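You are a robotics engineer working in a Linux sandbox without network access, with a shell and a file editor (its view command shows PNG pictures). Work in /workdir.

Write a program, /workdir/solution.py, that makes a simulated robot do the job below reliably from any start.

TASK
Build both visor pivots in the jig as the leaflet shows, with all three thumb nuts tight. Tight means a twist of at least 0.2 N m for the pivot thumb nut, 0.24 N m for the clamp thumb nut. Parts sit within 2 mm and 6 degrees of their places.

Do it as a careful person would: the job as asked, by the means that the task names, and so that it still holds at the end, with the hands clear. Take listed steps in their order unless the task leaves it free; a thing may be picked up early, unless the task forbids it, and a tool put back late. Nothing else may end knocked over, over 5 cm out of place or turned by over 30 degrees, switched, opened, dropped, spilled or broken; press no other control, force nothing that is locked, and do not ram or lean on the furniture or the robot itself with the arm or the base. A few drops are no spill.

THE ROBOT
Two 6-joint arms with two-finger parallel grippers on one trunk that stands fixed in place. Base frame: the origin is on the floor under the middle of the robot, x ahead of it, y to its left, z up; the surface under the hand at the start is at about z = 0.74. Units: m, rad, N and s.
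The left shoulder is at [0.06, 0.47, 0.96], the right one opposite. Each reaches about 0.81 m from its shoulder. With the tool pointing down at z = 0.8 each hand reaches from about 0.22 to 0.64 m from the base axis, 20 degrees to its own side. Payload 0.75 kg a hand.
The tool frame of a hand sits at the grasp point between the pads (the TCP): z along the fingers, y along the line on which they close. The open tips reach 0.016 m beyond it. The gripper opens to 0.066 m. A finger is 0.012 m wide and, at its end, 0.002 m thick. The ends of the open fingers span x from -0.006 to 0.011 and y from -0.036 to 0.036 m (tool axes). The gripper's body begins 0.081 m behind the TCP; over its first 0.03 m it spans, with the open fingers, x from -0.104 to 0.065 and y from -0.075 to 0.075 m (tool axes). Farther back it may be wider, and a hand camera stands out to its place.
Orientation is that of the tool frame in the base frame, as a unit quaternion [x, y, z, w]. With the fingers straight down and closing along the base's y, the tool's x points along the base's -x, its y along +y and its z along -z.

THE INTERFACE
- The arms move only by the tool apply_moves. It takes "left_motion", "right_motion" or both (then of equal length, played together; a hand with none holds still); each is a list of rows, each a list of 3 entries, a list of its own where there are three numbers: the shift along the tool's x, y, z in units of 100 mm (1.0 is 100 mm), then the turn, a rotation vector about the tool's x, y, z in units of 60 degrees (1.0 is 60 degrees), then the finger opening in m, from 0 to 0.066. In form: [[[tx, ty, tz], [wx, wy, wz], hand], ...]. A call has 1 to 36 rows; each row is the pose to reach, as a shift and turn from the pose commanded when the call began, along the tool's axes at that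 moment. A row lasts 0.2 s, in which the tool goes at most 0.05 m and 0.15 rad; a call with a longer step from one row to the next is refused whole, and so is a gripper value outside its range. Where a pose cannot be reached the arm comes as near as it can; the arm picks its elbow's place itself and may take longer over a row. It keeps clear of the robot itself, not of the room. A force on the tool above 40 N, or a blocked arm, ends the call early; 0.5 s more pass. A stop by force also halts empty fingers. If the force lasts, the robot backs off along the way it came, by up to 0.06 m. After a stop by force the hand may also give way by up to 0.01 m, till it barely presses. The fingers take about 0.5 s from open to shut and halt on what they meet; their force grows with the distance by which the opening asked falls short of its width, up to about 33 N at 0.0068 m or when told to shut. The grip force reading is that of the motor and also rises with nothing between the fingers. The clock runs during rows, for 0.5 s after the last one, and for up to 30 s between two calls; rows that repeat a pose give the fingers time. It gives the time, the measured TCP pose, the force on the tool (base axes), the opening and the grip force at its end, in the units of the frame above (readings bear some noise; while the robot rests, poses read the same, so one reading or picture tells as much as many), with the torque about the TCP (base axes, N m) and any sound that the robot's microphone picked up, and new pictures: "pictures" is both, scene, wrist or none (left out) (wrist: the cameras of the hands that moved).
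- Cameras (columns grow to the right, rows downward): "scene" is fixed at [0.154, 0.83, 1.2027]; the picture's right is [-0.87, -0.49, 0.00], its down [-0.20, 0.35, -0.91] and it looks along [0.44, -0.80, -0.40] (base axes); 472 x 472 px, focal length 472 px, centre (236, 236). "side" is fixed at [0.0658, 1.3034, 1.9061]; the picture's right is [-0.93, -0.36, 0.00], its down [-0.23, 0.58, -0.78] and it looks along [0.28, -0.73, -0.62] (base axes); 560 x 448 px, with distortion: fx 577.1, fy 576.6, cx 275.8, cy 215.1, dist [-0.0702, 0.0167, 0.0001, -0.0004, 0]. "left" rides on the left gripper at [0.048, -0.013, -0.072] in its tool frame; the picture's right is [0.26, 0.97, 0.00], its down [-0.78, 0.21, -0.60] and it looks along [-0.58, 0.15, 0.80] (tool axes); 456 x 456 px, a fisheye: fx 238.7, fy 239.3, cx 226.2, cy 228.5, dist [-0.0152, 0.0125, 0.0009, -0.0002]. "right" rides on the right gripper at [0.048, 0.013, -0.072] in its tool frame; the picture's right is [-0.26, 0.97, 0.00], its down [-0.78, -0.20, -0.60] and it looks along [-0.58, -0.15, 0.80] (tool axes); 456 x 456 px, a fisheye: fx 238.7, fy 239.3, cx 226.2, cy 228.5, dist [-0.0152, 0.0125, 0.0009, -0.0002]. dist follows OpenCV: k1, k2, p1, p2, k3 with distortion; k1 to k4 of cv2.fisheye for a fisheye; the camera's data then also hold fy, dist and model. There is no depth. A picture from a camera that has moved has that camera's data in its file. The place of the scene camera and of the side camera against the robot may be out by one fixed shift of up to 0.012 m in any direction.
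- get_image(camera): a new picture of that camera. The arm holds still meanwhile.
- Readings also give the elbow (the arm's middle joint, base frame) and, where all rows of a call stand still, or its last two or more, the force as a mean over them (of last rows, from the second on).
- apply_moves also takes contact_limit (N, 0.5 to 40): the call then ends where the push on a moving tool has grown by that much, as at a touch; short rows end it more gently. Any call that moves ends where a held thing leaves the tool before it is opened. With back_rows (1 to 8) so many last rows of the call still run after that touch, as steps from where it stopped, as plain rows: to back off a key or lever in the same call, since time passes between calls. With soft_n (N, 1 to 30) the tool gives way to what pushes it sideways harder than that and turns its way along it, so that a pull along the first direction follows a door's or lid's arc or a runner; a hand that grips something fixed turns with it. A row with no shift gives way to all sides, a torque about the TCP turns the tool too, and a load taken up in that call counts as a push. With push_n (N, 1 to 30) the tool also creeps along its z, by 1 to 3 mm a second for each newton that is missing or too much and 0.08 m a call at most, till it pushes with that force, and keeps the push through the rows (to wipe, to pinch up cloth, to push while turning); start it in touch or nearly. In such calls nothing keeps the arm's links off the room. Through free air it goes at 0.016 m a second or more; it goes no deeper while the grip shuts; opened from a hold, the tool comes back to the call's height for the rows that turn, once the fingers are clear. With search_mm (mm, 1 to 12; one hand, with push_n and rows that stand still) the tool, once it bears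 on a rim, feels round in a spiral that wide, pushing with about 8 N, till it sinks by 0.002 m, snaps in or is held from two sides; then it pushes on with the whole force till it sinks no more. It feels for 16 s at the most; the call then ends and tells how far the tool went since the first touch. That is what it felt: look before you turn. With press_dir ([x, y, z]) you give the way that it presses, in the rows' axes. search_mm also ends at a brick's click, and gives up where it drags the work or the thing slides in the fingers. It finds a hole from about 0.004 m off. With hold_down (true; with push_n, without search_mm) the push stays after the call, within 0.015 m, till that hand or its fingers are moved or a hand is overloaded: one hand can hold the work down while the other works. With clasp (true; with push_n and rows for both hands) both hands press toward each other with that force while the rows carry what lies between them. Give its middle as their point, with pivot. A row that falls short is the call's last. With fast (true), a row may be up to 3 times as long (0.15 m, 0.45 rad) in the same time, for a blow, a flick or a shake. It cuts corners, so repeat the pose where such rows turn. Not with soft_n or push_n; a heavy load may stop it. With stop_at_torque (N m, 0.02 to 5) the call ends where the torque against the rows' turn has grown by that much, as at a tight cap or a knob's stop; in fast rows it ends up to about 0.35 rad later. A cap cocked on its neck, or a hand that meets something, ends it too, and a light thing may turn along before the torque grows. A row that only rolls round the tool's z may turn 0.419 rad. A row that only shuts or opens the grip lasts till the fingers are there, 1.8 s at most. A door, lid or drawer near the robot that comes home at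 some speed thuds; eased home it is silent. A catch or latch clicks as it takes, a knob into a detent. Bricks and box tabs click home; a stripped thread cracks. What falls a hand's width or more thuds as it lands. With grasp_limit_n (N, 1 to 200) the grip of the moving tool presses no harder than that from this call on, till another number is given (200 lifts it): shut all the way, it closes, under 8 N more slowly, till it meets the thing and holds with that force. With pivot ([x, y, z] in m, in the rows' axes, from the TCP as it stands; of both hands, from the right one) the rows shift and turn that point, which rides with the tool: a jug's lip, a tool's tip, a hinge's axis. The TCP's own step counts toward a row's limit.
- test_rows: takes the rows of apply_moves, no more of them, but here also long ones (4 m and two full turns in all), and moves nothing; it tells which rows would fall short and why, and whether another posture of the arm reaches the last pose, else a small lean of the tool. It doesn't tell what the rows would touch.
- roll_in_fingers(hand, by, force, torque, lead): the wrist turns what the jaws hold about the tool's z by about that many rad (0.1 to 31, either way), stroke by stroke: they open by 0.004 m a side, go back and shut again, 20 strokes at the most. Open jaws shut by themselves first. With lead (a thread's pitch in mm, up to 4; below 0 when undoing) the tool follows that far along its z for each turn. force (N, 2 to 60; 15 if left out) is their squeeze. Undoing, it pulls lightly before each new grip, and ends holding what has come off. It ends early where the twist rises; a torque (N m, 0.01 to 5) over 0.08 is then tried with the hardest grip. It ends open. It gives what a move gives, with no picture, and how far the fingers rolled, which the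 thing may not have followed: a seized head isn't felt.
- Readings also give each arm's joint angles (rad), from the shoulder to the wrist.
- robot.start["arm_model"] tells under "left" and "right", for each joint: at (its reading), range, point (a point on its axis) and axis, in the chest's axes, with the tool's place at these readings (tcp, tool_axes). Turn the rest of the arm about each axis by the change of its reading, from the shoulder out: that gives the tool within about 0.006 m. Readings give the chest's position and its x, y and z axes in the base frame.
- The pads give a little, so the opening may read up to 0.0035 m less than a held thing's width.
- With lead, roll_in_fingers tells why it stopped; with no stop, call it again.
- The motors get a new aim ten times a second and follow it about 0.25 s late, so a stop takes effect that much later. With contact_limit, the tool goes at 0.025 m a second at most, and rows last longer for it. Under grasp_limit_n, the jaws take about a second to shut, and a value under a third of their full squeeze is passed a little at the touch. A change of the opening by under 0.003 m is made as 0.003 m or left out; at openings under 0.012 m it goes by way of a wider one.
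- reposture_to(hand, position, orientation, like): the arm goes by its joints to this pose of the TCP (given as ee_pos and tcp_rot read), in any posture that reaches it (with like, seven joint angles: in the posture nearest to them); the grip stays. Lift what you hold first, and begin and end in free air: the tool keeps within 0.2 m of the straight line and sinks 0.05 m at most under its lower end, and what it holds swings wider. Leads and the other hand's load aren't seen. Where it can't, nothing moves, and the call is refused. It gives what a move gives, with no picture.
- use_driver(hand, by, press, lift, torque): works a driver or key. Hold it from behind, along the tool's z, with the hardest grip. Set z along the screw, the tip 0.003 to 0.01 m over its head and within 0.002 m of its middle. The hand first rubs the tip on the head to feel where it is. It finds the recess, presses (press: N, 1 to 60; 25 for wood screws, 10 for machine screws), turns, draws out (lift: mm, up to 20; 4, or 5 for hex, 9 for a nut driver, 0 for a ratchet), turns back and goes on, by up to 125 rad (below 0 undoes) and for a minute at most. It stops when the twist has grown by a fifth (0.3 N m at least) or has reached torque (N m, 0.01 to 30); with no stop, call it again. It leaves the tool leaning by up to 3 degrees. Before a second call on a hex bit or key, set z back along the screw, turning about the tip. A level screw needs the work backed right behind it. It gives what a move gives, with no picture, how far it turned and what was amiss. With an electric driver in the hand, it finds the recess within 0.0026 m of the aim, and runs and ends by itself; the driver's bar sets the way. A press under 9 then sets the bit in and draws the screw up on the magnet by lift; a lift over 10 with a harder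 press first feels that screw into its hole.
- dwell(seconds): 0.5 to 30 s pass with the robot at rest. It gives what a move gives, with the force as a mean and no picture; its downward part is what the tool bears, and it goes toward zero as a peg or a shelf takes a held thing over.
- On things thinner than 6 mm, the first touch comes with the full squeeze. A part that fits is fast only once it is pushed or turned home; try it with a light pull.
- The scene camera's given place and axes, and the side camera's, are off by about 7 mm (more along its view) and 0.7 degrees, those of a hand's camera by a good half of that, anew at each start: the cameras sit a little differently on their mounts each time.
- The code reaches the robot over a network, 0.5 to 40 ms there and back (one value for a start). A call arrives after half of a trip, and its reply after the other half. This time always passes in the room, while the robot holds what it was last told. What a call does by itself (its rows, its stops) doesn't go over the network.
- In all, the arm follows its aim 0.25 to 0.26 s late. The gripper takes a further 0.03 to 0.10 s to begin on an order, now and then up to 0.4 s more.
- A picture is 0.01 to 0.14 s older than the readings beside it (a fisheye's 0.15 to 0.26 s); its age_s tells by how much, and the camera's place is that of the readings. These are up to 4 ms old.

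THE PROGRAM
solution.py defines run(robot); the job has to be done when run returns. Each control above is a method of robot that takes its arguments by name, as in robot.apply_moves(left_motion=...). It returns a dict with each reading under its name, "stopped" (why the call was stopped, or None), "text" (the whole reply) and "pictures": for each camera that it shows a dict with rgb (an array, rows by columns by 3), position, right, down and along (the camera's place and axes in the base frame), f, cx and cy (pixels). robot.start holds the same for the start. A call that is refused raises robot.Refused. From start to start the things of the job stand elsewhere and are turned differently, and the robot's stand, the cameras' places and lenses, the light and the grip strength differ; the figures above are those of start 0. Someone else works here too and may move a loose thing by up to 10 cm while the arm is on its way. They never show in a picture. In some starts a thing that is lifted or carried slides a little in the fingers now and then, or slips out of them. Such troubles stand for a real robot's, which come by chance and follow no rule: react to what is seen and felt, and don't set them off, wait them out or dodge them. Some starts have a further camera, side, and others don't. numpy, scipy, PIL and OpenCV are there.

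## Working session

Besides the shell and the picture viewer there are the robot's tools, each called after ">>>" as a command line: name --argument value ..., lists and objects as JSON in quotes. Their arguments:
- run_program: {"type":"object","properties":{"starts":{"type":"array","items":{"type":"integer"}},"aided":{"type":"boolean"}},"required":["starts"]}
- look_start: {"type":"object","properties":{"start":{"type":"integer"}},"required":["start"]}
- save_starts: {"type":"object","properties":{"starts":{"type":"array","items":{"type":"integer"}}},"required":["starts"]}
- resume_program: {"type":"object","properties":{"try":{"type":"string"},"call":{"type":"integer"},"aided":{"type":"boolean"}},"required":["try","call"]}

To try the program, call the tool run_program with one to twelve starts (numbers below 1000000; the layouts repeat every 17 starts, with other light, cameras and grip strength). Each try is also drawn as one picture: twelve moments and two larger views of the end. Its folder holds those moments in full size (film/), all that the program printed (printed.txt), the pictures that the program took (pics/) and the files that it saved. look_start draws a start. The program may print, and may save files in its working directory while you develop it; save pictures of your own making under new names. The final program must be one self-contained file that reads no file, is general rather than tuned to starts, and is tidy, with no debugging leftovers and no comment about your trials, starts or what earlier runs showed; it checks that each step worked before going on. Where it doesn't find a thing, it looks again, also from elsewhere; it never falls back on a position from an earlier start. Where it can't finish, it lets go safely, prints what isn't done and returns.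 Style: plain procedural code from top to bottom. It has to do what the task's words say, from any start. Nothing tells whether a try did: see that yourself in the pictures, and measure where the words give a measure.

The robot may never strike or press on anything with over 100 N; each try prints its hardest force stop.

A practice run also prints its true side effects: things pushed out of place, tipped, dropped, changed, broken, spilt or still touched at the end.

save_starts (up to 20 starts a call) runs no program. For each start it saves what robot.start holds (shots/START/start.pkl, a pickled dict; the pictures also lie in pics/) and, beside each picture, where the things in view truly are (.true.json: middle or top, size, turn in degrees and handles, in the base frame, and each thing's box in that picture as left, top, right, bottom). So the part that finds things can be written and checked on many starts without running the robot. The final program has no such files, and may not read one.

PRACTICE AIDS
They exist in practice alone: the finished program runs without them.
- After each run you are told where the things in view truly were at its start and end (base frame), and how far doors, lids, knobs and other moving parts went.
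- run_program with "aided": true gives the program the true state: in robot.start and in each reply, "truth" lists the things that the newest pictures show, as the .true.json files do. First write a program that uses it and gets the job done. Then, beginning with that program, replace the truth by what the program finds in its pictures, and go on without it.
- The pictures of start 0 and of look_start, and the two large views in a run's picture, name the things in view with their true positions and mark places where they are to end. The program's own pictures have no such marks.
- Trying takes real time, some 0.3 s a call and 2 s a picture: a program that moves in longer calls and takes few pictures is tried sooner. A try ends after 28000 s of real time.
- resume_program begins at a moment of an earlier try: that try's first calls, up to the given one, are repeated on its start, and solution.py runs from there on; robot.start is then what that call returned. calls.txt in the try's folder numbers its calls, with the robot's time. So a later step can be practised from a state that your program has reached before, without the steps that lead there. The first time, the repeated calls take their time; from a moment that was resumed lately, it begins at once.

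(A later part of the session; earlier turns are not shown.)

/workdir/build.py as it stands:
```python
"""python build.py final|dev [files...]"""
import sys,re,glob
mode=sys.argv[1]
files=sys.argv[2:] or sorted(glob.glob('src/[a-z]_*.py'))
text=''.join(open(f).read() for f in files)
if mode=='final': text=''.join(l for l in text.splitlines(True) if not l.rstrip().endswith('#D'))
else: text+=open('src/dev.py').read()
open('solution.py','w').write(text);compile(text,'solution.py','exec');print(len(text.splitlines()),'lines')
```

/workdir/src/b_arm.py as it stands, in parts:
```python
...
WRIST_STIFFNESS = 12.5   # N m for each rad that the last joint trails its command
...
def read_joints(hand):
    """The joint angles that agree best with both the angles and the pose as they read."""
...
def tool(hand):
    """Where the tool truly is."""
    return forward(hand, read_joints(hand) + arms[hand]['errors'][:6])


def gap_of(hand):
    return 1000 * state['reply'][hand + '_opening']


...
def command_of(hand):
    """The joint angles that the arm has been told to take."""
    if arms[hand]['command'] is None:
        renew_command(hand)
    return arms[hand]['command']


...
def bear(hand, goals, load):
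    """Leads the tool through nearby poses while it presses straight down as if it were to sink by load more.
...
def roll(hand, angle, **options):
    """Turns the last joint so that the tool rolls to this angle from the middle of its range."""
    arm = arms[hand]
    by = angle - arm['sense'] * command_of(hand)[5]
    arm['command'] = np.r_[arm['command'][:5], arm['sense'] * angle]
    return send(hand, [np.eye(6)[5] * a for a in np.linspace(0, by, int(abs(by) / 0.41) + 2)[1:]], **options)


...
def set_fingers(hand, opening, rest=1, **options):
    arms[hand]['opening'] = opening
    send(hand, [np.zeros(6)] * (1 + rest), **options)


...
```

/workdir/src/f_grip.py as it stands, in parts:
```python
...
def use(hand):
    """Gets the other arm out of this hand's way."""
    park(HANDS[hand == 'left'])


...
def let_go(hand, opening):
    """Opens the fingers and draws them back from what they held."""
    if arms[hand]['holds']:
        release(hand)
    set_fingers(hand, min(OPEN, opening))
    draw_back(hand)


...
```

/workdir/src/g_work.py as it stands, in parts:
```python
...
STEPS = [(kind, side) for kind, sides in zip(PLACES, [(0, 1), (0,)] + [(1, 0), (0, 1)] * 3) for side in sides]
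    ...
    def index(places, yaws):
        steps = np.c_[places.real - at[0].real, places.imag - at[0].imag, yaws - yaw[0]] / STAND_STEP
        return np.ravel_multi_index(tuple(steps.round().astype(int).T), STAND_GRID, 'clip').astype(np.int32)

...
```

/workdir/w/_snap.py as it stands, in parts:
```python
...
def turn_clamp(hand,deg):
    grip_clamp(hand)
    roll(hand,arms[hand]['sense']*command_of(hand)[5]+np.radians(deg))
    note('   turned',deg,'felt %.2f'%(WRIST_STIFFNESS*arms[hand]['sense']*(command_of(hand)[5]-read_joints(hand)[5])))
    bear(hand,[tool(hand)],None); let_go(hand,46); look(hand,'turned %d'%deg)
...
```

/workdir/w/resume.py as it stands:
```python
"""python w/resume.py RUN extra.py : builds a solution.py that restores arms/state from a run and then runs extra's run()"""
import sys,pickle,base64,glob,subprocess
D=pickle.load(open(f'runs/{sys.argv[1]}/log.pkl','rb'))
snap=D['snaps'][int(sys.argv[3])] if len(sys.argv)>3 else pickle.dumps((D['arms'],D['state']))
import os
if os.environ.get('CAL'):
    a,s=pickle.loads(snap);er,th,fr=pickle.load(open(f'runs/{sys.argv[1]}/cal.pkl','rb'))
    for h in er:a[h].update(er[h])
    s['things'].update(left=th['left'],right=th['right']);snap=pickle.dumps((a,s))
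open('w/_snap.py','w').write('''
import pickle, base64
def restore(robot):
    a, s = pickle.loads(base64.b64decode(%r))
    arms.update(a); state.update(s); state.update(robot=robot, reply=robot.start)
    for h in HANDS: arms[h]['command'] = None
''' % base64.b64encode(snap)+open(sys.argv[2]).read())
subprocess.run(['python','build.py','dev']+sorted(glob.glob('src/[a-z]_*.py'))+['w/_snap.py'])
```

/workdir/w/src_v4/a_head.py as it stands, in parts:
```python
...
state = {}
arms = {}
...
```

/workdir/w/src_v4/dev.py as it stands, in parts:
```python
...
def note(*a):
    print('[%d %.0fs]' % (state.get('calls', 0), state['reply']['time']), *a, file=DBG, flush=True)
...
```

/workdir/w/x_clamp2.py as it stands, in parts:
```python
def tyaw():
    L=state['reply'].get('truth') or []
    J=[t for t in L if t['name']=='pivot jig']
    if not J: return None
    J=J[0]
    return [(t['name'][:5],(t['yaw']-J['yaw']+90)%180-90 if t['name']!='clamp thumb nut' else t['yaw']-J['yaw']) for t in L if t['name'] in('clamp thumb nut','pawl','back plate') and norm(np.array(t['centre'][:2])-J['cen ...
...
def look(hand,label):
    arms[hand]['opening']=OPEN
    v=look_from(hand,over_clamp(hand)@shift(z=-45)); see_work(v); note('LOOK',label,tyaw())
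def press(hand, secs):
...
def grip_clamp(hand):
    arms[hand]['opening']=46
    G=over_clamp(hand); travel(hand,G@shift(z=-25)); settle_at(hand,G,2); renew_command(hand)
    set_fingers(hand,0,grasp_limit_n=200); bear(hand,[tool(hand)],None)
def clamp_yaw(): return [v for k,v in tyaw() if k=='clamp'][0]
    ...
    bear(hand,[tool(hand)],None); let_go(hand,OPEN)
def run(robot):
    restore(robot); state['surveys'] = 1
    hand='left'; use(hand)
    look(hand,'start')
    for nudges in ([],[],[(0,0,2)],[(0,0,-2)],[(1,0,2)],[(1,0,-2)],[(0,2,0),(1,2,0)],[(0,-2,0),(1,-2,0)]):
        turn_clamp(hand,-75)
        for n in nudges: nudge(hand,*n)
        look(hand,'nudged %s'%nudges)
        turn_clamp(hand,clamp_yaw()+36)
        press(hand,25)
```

```bash
cd /workdir; grep "LOOK\|CURVE\|turned\|nudged\|Error\|>\|twist\|TRUE\|rolled" runs/024_start48/dbg.txt | sed "s/[(',)]//g; s/back  [-0-9.]* //g" | cut -c1-110; cat runs/024_start48/printed.txt | tail
```

```text
[384 800s] LOOK start [pawl 2.0 pawl -2.0 clamp -24.0]
[391 808s]    turned 25 felt 0.48
[395 813s] LOOK turned 25 [pawl 5.0 pawl -2.0 clamp -38.0]
[402 838s] LOOK pressed 15 [pawl 6.0 pawl -1.0 clamp -35.0]
[409 846s]    turned -75 felt -0.17
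[413 852s] LOOK turned -75 [pawl 6.0 pawl -2.0 clamp 30.0]
[422 865s] TRUE clamp 0 [ 0.  0.  0.  0.  0. 31.] 0
[425 870s]   > apply_moves [stopped in row 4 left hand: the torque grew by the amount asked; the commanded pos
[425 870s]      rolled [3.  0.2 0.4] 30.4
[431 877s] TRUE clamp 0 [  0.   0.   0.   0.   0. -19.] 0
[434 880s]      twist -2.64 0.29 0.29 30.4
[435 881s]      twist -2.59 0.24 0.22 30.4
[436 882s]      twist -2.54 0.27 0.24 30.4
[437 882s]      twist -2.49 0.34 0.38 30.4
[438 883s]      twist -2.44 0.52 0.49 30.4
[443 892s] LOOK screwed [pawl 6.0 pawl -2.0 clamp -31.0]
[450 918s] LOOK pressed 15 [pawl 6.0 pawl -2.0 clamp -29.0]
[457 926s]    turned -75 felt -0.13
[461 932s] LOOK turned -75 [pawl 6.0 pawl -2.0 clamp 46.0]
[470 946s] TRUE clamp 0 [ 0.  0.  0.  0.  0. 46.] 0
[473 950s]   > apply_moves [stopped in row 4 left hand: the torque grew by the amount asked; the commanded pos
[473 950s]      rolled [ 4.8  0.3 -0.5] 30.8
[479 957s] TRUE clamp 0 [  0.   0.   0.   0.   0. -16.] 0
[482 960s]      twist -2.64 0.16 0.11 30.4
[483 961s]      twist -2.59 0.27 0.25 30.4
[484 962s]      twist -2.54 0.17 0.05 30.4
[485 963s]      twist -2.49 0.39 0.39 30.4
[486 964s]      twist -2.44 0.34 0.36 30.6
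[487 964s]      twist -2.39 0.43 0.42 30.6
[492 973s] LOOK screwed [pawl 6.0 pawl -2.0 clamp -31.0]
[499 999s] LOOK pressed 15 [pawl 6.0 pawl -2.0 clamp -28.0]
[505 1006s]    turned -75 felt -0.11
[509 1014s] LOOK turned -75 [pawl 6.0 pawl -2.0 clamp 47.0]
[520 1028s] TRUE clamp 0 [ 0.  0.  0.  0.  0. 45.] 0
[523 1033s]   > apply_moves [stopped in row 4 left hand: the torque grew by the amount asked; the commanded po
[523 1033s]      rolled [ 6.9  0.3 -2.9] 30.8
[529 1041s] TRUE clamp 0 [  0.   0.   0.   0.   0. -19.] 0
[532 1044s]      twist -2.66 0.26 0.19 30.2
[533 1044s]      twist -2.61 0.23 0.26 30.2
[534 1045s]      twist -2.56 0.27 0.32 30.2
[535 1046s]      twist -2.51 0.41 0.43 30.2
[536 1047s]      twist -2.46 0.41 0.42 30.2
[537 1047s]      twist -2.41 0.55 0.38 30.2
[542 1056s] LOOK screwed [pawl 6.0 pawl -2.0 clamp -33.0]
[549 1082s] LOOK pressed 15 [pawl 6.0 pawl -2.0 clamp -31.0]
[555 1089s]    turned -60 felt -0.16
[559 1095s] LOOK turned -60 [pawl 6.0 pawl -2.0 clamp 28.0]
[565 1102s]   CURVE wrist 2.5 felt 0.10 Tz 0.02 gap 30.8 [pawl 6.0 pawl -2.0 clamp 25.0]
[566 1102s]   CURVE wrist 5.4 felt 0.09 Tz 0.02 gap 30.8 [pawl 6.0 pawl -2.0 clamp 22.0]
[567 1103s]   CURVE wrist 8.3 felt 0.09 Tz 0.04 gap 30.8 [pawl 6.0 pawl -2.0 clamp 19.0]
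[568 1104s]   CURVE wrist 11.3 felt 0.06 Tz 0.03 gap 30.8 [pawl 6.0 pawl -2.0 clamp 16.0]
[569 1104s]   CURVE wrist 14.0 felt 0.09 Tz 0.01 gap 30.8 [pawl 6.0 pawl -2.0 clamp 14.0]
[570 1105s]   CURVE wrist 17.1 felt 0.03 Tz 0.02 gap 30.8 [pawl 6.0 pawl -2.0 clamp 11.0]
[571 1106s]   CURVE wrist 19.6 felt 0.13 Tz 0.07 gap 30.8 [pawl 6.0 pawl -2.0 clamp 8.0]
[572 1107s]   CURVE wrist 22.5 felt 0.11 Tz 0.07 gap 30.8 [pawl 6.0 pawl -2.0 clamp 5.0]
[573 1107s]   CURVE wrist 25.2 felt 0.14 Tz 0.08 gap 30.8 [pawl 6.0 pawl -2.0 clamp 2.0]
[574 1108s]   CURVE wrist 28.0 felt 0.16 Tz 0.11 gap 30.8 [pawl 6.0 pawl -2.0 clamp 0.0]
[575 1109s]   CURVE wrist 30.8 felt 0.17 Tz 0.10 gap 30.8 [pawl 6.0 pawl -2.0 clamp -3.0]
[576 1110s]   CURVE wrist 33.8 felt 0.14 Tz 0.13 gap 30.8 [pawl 6.0 pawl -2.0 clamp -6.0]
[577 1110s]   CURVE wrist 36.7 felt 0.13 Tz 0.08 gap 30.8 [pawl 6.0 pawl -2.0 clamp -9.0]
[578 1111s]   CURVE wrist 39.5 felt 0.15 Tz 0.15 gap 30.8 [pawl 6.0 pawl -2.0 clamp -12.0]
[579 1112s]   CURVE wrist 42.2 felt 0.19 Tz 0.12 gap 30.8 [pawl 6.0 pawl -2.0 clamp -14.0]
[580 1113s]   CURVE wrist 44.9 felt 0.22 Tz 0.20 gap 30.8 [pawl 6.0 pawl -2.0 clamp -17.0]
[581 1113s]   CURVE wrist 48.0 felt 0.18 Tz 0.23 gap 30.8 [pawl 6.0 pawl -2.0 clamp -20.0]
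[582 1114s]   CURVE wrist 50.9 felt 0.17 Tz 0.19 gap 30.8 [pawl 6.0 pawl -2.0 clamp -23.0]
[583 1115s]   CURVE wrist 53.3 felt 0.27 Tz 0.29 gap 30.8 [pawl 6.0 pawl -2.0 clamp -25.0]
[584 1116s]   CURVE wrist 55.9 felt 0.33 Tz 0.40 gap 30.8 [pawl 6.0 pawl -2.0 clamp -27.0]
[585 1116s]   CURVE wrist 58.8 felt 0.32 Tz 0.32 gap 30.8 [pawl 6.0 pawl -2.0 clamp -30.0]
[589 1122s] LOOK after curve [pawl 6.0 pawl -2.0 clamp -30.0]
[596 1148s] LOOK pressed 15 [pawl 6.0 pawl -2.0 clamp -27.0]
[603 1156s]    turned -60 felt -0.24
[607 1162s] LOOK turned -60 [pawl 6.0 pawl -2.0 clamp 32.0]
[613 1168s]   CURVE wrist 2.2 felt 0.16 Tz 0.03 gap 30.8 [pawl 6.0 pawl -2.0 clamp 30.0]
[614 1169s]   CURVE wrist 5.0 felt 0.18 Tz 0.05 gap 30.8 [pawl 6.0 pawl -2.0 clamp 28.0]
[615 1169s]   CURVE wrist 7.8 felt 0.20 Tz 0.07 gap 30.8 [pawl 6.0 pawl -2.0 clamp 25.0]
[616 1170s]   CURVE wrist 11.0 felt 0.13 Tz 0.03 gap 30.8 [pawl 6.0 pawl -2.0 clamp 22.0]
[617 1171s]   CURVE wrist 13.6 felt 0.20 Tz 0.10 gap 30.8 [pawl 6.0 pawl -2.0 clamp 19.0]
[618 1172s]   CURVE wrist 16.7 felt 0.13 Tz 0.06 gap 30.8 [pawl 6.0 pawl -2.0 clamp 16.0]
[619 1172s]   CURVE wrist 19.9 felt 0.06 Tz 0.05 gap 30.8 [pawl 6.0 pawl -2.0 clamp 13.0]
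[620 1173s]   CURVE wrist 22.5 felt 0.11 Tz 0.07 gap 30.8 [pawl 6.0 pawl -2.0 clamp 10.0]
[621 1174s]   CURVE wrist 25.5 felt 0.10 Tz 0.10 gap 30.8 [pawl 6.0 pawl -2.0 clamp 7.0]
[622 1175s]   CURVE wrist 28.1 felt 0.15 Tz 0.06 gap 30.8 [pawl 6.0 pawl -2.0 clamp 5.0]
[623 1175s]   CURVE wrist 31.1 felt 0.12 Tz 0.09 gap 30.8 [pawl 6.0 pawl -2.0 clamp 2.0]
[624 1176s]   CURVE wrist 34.0 felt 0.11 Tz 0.09 gap 30.8 [pawl 6.0 pawl -2.0 clamp -1.0]
[625 1177s]   CURVE wrist 36.8 felt 0.12 Tz 0.07 gap 30.8 [pawl 5.0 pawl -2.0 clamp -4.0]
[626 1178s]   CURVE wrist 39.7 felt 0.11 Tz 0.11 gap 30.8 [pawl 5.0 pawl -2.0 clamp -7.0]
[627 1178s]   CURVE wrist 42.5 felt 0.12 Tz 0.13 gap 30.8 [pawl 6.0 pawl -2.0 clamp -10.0]
[628 1179s]   CURVE wrist 44.6 felt 0.30 Tz 0.24 gap 30.8 [pawl 6.0 pawl -2.0 clamp -12.0]
[629 1180s]   CURVE wrist 48.1 felt 0.17 Tz 0.19 gap 30.8 [pawl 6.0 pawl -2.0 clamp -15.0]
[630 1181s]   CURVE wrist 50.5 felt 0.25 Tz 0.24 gap 30.8 [pawl 6.0 pawl -2.0 clamp -17.0]
[631 1181s]   CURVE wrist 53.2 felt 0.30 Tz 0.33 gap 30.8 [pawl 6.0 pawl -2.0 clamp -20.0]
[632 1182s]   CURVE wrist 56.3 felt 0.24 Tz 0.22 gap 30.8 [pawl 7.0 pawl -2.0 clamp -23.0]
[633 1183s]   CURVE wrist 58.8 felt 0.32 Tz 0.21 gap 30.8 [pawl 6.0 pawl -2.0 clamp -25.0]
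[634 1184s]   CURVE wrist 61.3 felt 0.40 Tz 0.34 gap 30.8 [pawl 6.0 pawl -2.0 clamp -27.0]
[635 1184s]   CURVE wrist 64.0 felt 0.44 Tz 0.33 gap 30.6 [pawl 6.0 pawl -2.0 clamp -28.0]
[639 1190s] LOOK after curve [pawl 6.0 pawl -2.0 clamp -28.0]
[646 1216s] LOOK pressed 15 [pawl 6.0 pawl -2.0 clamp -25.0]
```

```bash
cd /workdir; export OMP_NUM_THREADS=1 OPENBLAS_NUM_THREADS=1; python - <<'E'
s=open('w/x_clamp2.py').read()
s=s[:s.index('def run(robot)')]
s+='''
def ty(): return [v for k,v in tyaw() if k!='back ']
def spin(hand,deg,**o):
    arm=arms[hand]
    roll(hand,arm['sense']*command_of(hand)[5]+np.radians(deg),**o)
    set_fingers(hand,0,pictures='wrist')
    felt=WRIST_STIFFNESS*arm['sense']*(command_of(hand)[5]-read_joints(hand)[5])
    note('   SPIN',round(deg),'felt %.2f gap %.1f'%(felt,gap_of(hand)),ty()); return felt
def steps(hand,n,d,limit):
    arm=arms[hand];o=[]
    for k in range(n):
        angle=arm['sense']*command_of(hand)[5]+d
        roll(hand,angle,pictures='wrist')
        felt=WRIST_STIFFNESS*(angle-arm['sense']*read_joints(hand)[5])
        o.append('%d:%.2f'%(clamp_yaw(),felt))
        if abs(felt)>limit: break
    note('   STEPS',*o)
def done(hand,secs=15):
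    bear(hand,[tool(hand)],None); let_go(hand,46); press(hand,secs)
def run(robot):
    restore(robot); state['surveys'] = 1
    hand='left'; use(hand)
    look(hand,'start')
    for k in range(2):
        grip_clamp(hand); spin(hand,-75); spin(hand,clamp_yaw()+36); steps(hand,5,0.035,0.65); done(hand)
        grip_clamp(hand); steps(hand,9,-0.035,0.8); done(hand,1)
    for force,past in ((16,60),(16,60),(10,60),(24,60)):
        grip_clamp(hand); spin(hand,-75); set_fingers(hand,40); set_fingers(hand,0,grasp_limit_n=force); note('FORCE',force)
        spin(hand,clamp_yaw()+past); bear(hand,[tool(hand)],None); set_fingers(hand,40); set_fingers(hand,0,grasp_limit_n=200)
        steps(hand,8,0.05,0.44); done(hand)
'''
open('w/x_clamp4.py','w').write(s)
E
python w/resume.py 018_start48 w/x_clamp4.py 382
```

```text
2122 lines
```

>>> resume_program --try "018_start48" --call 382 --aided true

```text
start 48: the program ran to its end; ended at 1147 s after 219 calls; force stops 0; side effects: none; picture: runs/025_start48/film.png
truly, at the start (base frame, m): pivot jig middle [0.473, 0.122, 0.761], turned 119.0 degrees; back plate middle [0.356, 0.385, 0.766], turned -135.0 degrees; ratchet wheel middle [0.427, 0.505, 0.752], turned -177.0 degrees; pawl middle [0.586, 0.518, 0.744], turned 3.0 degrees; buffer middle [0.414, 0.603, 0.744], turned 157.0 degrees; release catch middle [0.487, 0.322, 0.748], turned -174.0 degrees; pivot cover middle [0.52, 0.405, 0.752], turned 88.0 degrees; back plate middle [0.397, -0.161, 0.766], turned -166.0 degrees; ratchet wheel middle [0.423, -0.083, 0.752], turned -91.0 degrees; pawl middle [0.566, -0.192, 0.744], turned -87.0 degrees; buffer middle [0.519, -0.241, 0.752], turned 87.0 degrees; release catch middle [0.304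, -0.251, 0.756], turned 37.0 degrees; pivot cover middle [0.497, -0.109, 0.752], turned -93.0 degrees; pivot thumb nut middle [0.587, 0.469, 0.745], turned -147.0 degrees; pivot thumb nut middle [0.496, -0.199, 0.753], turned -91.0 degrees; clamp thumb nut middle [0.475, -0.287, 0.753], turned -65.0 degrees
truly, at the end (base frame, m): pivot jig middle [0.406, 0.176, 0.761], turned 120.0 degrees; back plate middle [0.375, 0.23, 0.778], turned 120.0 degrees; ratchet wheel middle [0.427, 0.505, 0.752], turned -177.0 degrees; pawl middle [0.35, 0.245, 0.772], turned 127.0 degrees; buffer middle [0.362, 0.25, 0.772], turned 162.0 degrees; release catch middle [0.487, 0.322, 0.748], turned -174.0 degrees; pivot cover middle [0.52, 0.405, 0.752], turned 88.0 degrees; back plate middle [0.437, 0.122, 0.778], turned -61.0 degrees; ratchet wheel middle [0.423, -0.083, 0.752], turned -91.0 degrees; pawl middle [0.463, 0.107, 0.772], turned -57.0 degrees; buffer middle [0.451, 0.102, 0.772], turned 174.0 degrees; release catch middle [0.305, -0.251, 0.756], turned 37.0 degrees; pivot cover middle [0.498, -0.11, 0.752], turned -93.0 degrees; pivot thumb nut middle [0.587, 0.469, 0.745], turned -147.0 degrees; pivot thumb nut middle [0.496, -0.2, 0.753], turned -91.0 degrees; clamp thumb nut middle [0.406, 0.176, 0.775], turned 77.0 degrees
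```

```bash
cd /workdir; grep "LOOK\|SPIN\|STEPS\|FORCE\|Error\|>" runs/025_start48/dbg.txt | sed "s/[(',)]//g; s/back  [-0-9.]* //g" | cut -c1-150; cat runs/025_start48/printed.txt | tail
```

```text
[384 800s] LOOK start [pawl 2.0 pawl -2.0 clamp -24.0]
[391 808s]    SPIN -75 felt -0.07 gap 30.6 [2.0 -2.0 51.0]
[393 810s]    SPIN 87 felt 0.18 gap 30.0 [5.0 -2.0 -28.0]
[398 814s]    STEPS -29:0.30 -30:0.27 -31:0.40 -33:0.29 -34:0.47
[408 843s] LOOK pressed 15 [pawl 6.0 pawl -1.0 clamp -32.0]
[422 856s]    STEPS -32:-0.35 -31:-0.30 -30:-0.26 -30:-0.39 -28:-0.28 -27:-0.24 -27:-0.20 -27:-0.31 -27:-0.28
[432 871s] LOOK pressed 1 [pawl 6.0 pawl -2.0 clamp -26.0]
[440 880s]    SPIN -75 felt -0.04 gap 30.8 [6.0 -2.0 49.0]
[442 882s]    SPIN 85 felt 0.26 gap 30.2 [6.0 -2.0 -28.0]
[447 886s]    STEPS -28:0.31 -30:0.34 -31:0.35 -32:0.39 -33:0.37
[457 916s] LOOK pressed 15 [pawl 6.0 pawl -1.0 clamp -31.0]
[471 928s]    STEPS -31:-0.30 -30:-0.35 -28:-0.22 -28:-0.40 -27:-0.27 -26:-0.27 -24:-0.15 -23:-0.15 -22:-0.08
[481 943s] LOOK pressed 1 [pawl 6.0 pawl -2.0 clamp -21.0]
[489 952s]    SPIN -75 felt -0.12 gap 30.4 [6.0 -2.0 54.0]
[491 956s] FORCE 16
[493 958s]    SPIN 114 felt 0.13 gap 31.2 [6.0 -2.0 -36.0]
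[503 966s]    STEPS -36:0.35 -37:0.23 -37:0.29 -38:0.29 -38:0.23 -39:0.40 -40:0.48
[513 996s] LOOK pressed 15 [pawl 7.0 pawl -2.0 clamp -37.0]
[520 1004s]    SPIN -75 felt -0.08 gap 30.0 [7.0 -2.0 31.0]
[522 1007s] FORCE 16
[524 1010s]    SPIN 91 felt 0.11 gap 31.2 [7.0 -2.0 -46.0]
[534 1018s]    STEPS -46:0.40 -46:0.37 -46:0.38 -47:0.34 -47:0.24 -47:0.39 -47:0.53
[544 1048s] LOOK pressed 15 [pawl 7.0 pawl -1.0 clamp -41.0]
[551 1056s]    SPIN -75 felt -0.12 gap 29.8 [7.0 -1.0 30.0]
[553 1058s] FORCE 10
[555 1061s]    SPIN 90 felt 0.08 gap 30.6 [7.0 -1.0 -31.0]
[566 1070s]    STEPS -31:0.35 -33:0.38 -35:0.44 -37:0.32 -38:0.41 -40:0.34 -42:0.43 -44:0.45
[576 1099s] LOOK pressed 15 [pawl 7.0 pawl 2.0 clamp -39.0]
[583 1107s]    SPIN -75 felt -0.08 gap 30.0 [7.0 2.0 31.0]
[585 1110s] FORCE 24
[587 1113s]    SPIN 91 felt 0.22 gap 31.0 [7.0 2.0 -49.0]
[591 1118s]    STEPS -49:0.48
[601 1147s] LOOK pressed 15 [pawl 7.0 pawl 3.0 clamp -43.0]
```

```bash
cd /workdir; export OMP_NUM_THREADS=1 OPENBLAS_NUM_THREADS=1; python - <<'E'
s=open('w/x_clamp4.py').read()
s=s[:s.index('def run(robot)')]
s+='''
def quick(hand):
    turn_clamp(hand,-75); look(hand,'again'); turn_clamp(hand,clamp_yaw()+36)
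def run(robot):
    restore(robot); state['surveys'] = 1
    hand='left'; use(hand)
    look(hand,'start')
    quick(hand); press(hand,25)
    grip_clamp(hand); steps(hand,14,-0.035,0.9); bear(hand,[tool(hand)],None); let_go(hand,46); look(hand,'undone')
    quick(hand); press(hand,12)
    grip_clamp(hand); steps(hand,12,0.035,0.9); done(hand)
    note('HOLD LONGER')
    turn_clamp(hand,-75); y=clamp_yaw(); grip_clamp(hand); spin(hand,y+36); spin(hand,0.01); done(hand)
    note('SAME GRIP')
    grip_clamp(hand); spin(hand,-75); roll(hand,arms[hand]['sense']*command_of(hand)[5]+np.radians(clamp_yaw()+36)); bear(hand,[tool(hand)],None); let_go(hand,46); look(hand,'turned'); press(hand,15)
    note('DEEP')
    turn_clamp(hand,-75); turn_clamp(hand,clamp_yaw()+66); press(hand,15)
'''
open('w/x_clamp5.py','w').write(s)
E
python w/resume.py 018_start48 w/x_clamp5.py 382; grep " press " runs/023_start48/dbg.txt | tr '\n' ' '
```

```text
2128 lines
[409 836s]   press 10.1 [437 899s]   press 9.9 [478 979s]   press 12.8 [516 1054s]   press 11.0 [554 1131s]   press 10.5 [592 1206s]   press 9.8 [641 1294s]   press 9.3 [690 1385s]   press 8.9 
```

>>> resume_program --try "018_start48" --call 382 --aided true

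```text
start 48: the program ran to its end; ended at 1135 s after 185 calls; force stops 0; side effects: none; picture: runs/026_start48/film.png
truly, at the start (base frame, m): pivot jig middle [0.473, 0.122, 0.761], turned 119.0 degrees; back plate middle [0.356, 0.385, 0.766], turned -135.0 degrees; ratchet wheel middle [0.427, 0.505, 0.752], turned -177.0 degrees; pawl middle [0.586, 0.518, 0.744], turned 3.0 degrees; buffer middle [0.414, 0.603, 0.744], turned 157.0 degrees; release catch middle [0.487, 0.322, 0.748], turned -174.0 degrees; pivot cover middle [0.52, 0.405, 0.752], turned 88.0 degrees; back plate middle [0.397, -0.161, 0.766], turned -166.0 degrees; ratchet wheel middle [0.423, -0.083, 0.752], turned -91.0 degrees; pawl middle [0.566, -0.192, 0.744], turned -87.0 degrees; buffer middle [0.519, -0.241, 0.752], turned 87.0 degrees; release catch middle [0.304, -0.251, 0.756], turned 37.0 degrees; pivot cover middle [0.497, -0.109, 0.752], turned -93.0 degrees; pivot thumb nut middle [0.587, 0.469, 0.745], turned -147.0 degrees; pivot thumb nut middle [0.496, -0.199, 0.753], turned -91.0 degrees; clamp thumb nut middle [0.475, -0.287, 0.753], turned -65.0 degrees
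truly, at the end (base frame, m): pivot jig middle [0.406, 0.175, 0.761], turned 120.0 degrees; back plate middle [0.375, 0.229, 0.778], turned 120.0 degrees; ratchet wheel middle [0.427, 0.505, 0.752], turned -177.0 degrees; pawl middle [0.35, 0.245, 0.772], turned 126.0 degrees; buffer middle [0.362, 0.249, 0.772], turned 172.0 degrees; release catch middle [0.487, 0.322, 0.748], turned -174.0 degrees; pivot cover middle [0.52, 0.405, 0.752], turned 88.0 degrees; back plate middle [0.437, 0.122, 0.778], turned -59.0 degrees; ratchet wheel middle [0.423, -0.083, 0.752], turned -91.0 degrees; pawl middle [0.465, 0.108, 0.772], turned -61.0 degrees; buffer middle [0.451, 0.103, 0.772], turned 176.0 degrees; release catch middle [0.305, -0.251, 0.756], turned 37.0 degrees; pivot cover middle [0.498, -0.11, 0.752], turned -93.0 degrees; pivot thumb nut middle [0.587, 0.469, 0.745], turned -147.0 degrees; pivot thumb nut middle [0.496, -0.2, 0.753], turned -91.0 degrees; clamp thumb nut middle [0.406, 0.175, 0.775], turned 90.0 degrees
```

```bash
cd /workdir; grep "LOOK\|SPIN\|STEPS\|FORCE\|Error\|>\|turned\|HOLD\|SAME\|DEEP\| press " runs/026_start48/dbg.txt | sed "s/[(',)]//g; s/back  [-0-9.]* //g" | cut -c1-190; cat runs/026_start48/printed.txt | tail
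```

```text
[384 800s] LOOK start [pawl 2.0 pawl -2.0 clamp -24.0]
[390 807s]    turned -75 felt -0.14
[394 814s] LOOK turned -75 [pawl 2.0 pawl -2.0 clamp 51.0]
[395 816s] LOOK again [pawl 2.0 pawl -2.0 clamp 51.0]
[401 823s]    turned 87.0 felt 0.57
[405 831s] LOOK turned 87 [pawl 3.0 pawl -2.0 clamp -27.0]
[409 838s]   press 12.9
[412 866s] LOOK pressed 25 [pawl 3.0 pawl -2.0 clamp -27.0]
[432 884s]    STEPS -26:-0.38 -26:-0.50 -26:-0.48 -26:-0.39 -26:-0.39 -26:-0.43 -26:-0.19 -26:-0.27 -25:-0.27 -25:-0.44 -25:-0.37 -25:-0.53 -25:-0.68 -22:-0.54
[436 890s] LOOK undone [pawl 3.0 pawl -2.0 clamp -22.0]
[442 898s]    turned -75 felt -0.17
[446 904s] LOOK turned -75 [pawl 3.0 pawl -2.0 clamp 53.0]
[447 906s] LOOK again [pawl 3.0 pawl -2.0 clamp 53.0]
[453 913s]    turned 89.0 felt 0.54
[457 919s] LOOK turned 89 [pawl 4.0 pawl -1.0 clamp -25.0]
[461 926s]   press 12.4
[464 942s] LOOK pressed 12 [pawl 4.0 pawl -1.0 clamp -25.0]
[481 956s]    STEPS -25:0.36 -26:0.29 -26:0.38 -26:0.31 -26:0.41 -26:0.48 -26:0.48 -26:0.62 -26:0.68 -27:0.62 -27:0.53 -27:0.51
[488 966s]   press 9.6
[491 985s] LOOK pressed 15 [pawl 4.0 pawl -1.0 clamp -27.0]
[491 985s] HOLD LONGER
[497 993s]    turned -75 felt -0.13
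[501 999s] LOOK turned -75 [pawl 4.0 pawl -1.0 clamp 29.0]
[509 1008s]    SPIN 65 felt 0.44 gap 29.8 [5.0 -1.0 -20.0]
[511 1010s]    SPIN 0 felt 0.37 gap 29.8 [5.0 -1.0 -20.0]
[518 1020s]   press 13.3
[521 1040s] LOOK pressed 15 [pawl 5.0 pawl -1.0 clamp -20.0]
[521 1040s] SAME GRIP
[528 1048s]    SPIN -75 felt -0.07 gap 30.4 [5.0 -1.0 55.0]
[533 1055s] LOOK turned [pawl 6.0 pawl -1.0 clamp -31.0]
[537 1062s]   press 9.0
[540 1080s] LOOK pressed 15 [pawl 6.0 pawl -1.0 clamp -28.0]
[540 1080s] DEEP
[546 1088s]    turned -75 felt -0.19
[550 1094s] LOOK turned -75 [pawl 6.0 pawl -1.0 clamp 47.0]
[556 1102s]    turned 113.0 felt 0.52
[560 1110s] LOOK turned 113 [pawl 6.0 pawl -1.0 clamp -30.0]
[564 1117s]   press 10.2
[567 1135s] LOOK pressed 15 [pawl 6.0 pawl -1.0 clamp -30.0]
```

```bash
cd /workdir && ls && wc -l src/*.py
```

```text
build.py
pics
runs
shots
solution.py
src
start0
w
    73 src/a_head.py
   348 src/b_arm.py
   339 src/c_cam.py
   224 src/d_find.py
    48 src/dev.py
   113 src/e_part.py
   308 src/f_grip.py
   582 src/g_work.py
  2035 total
```

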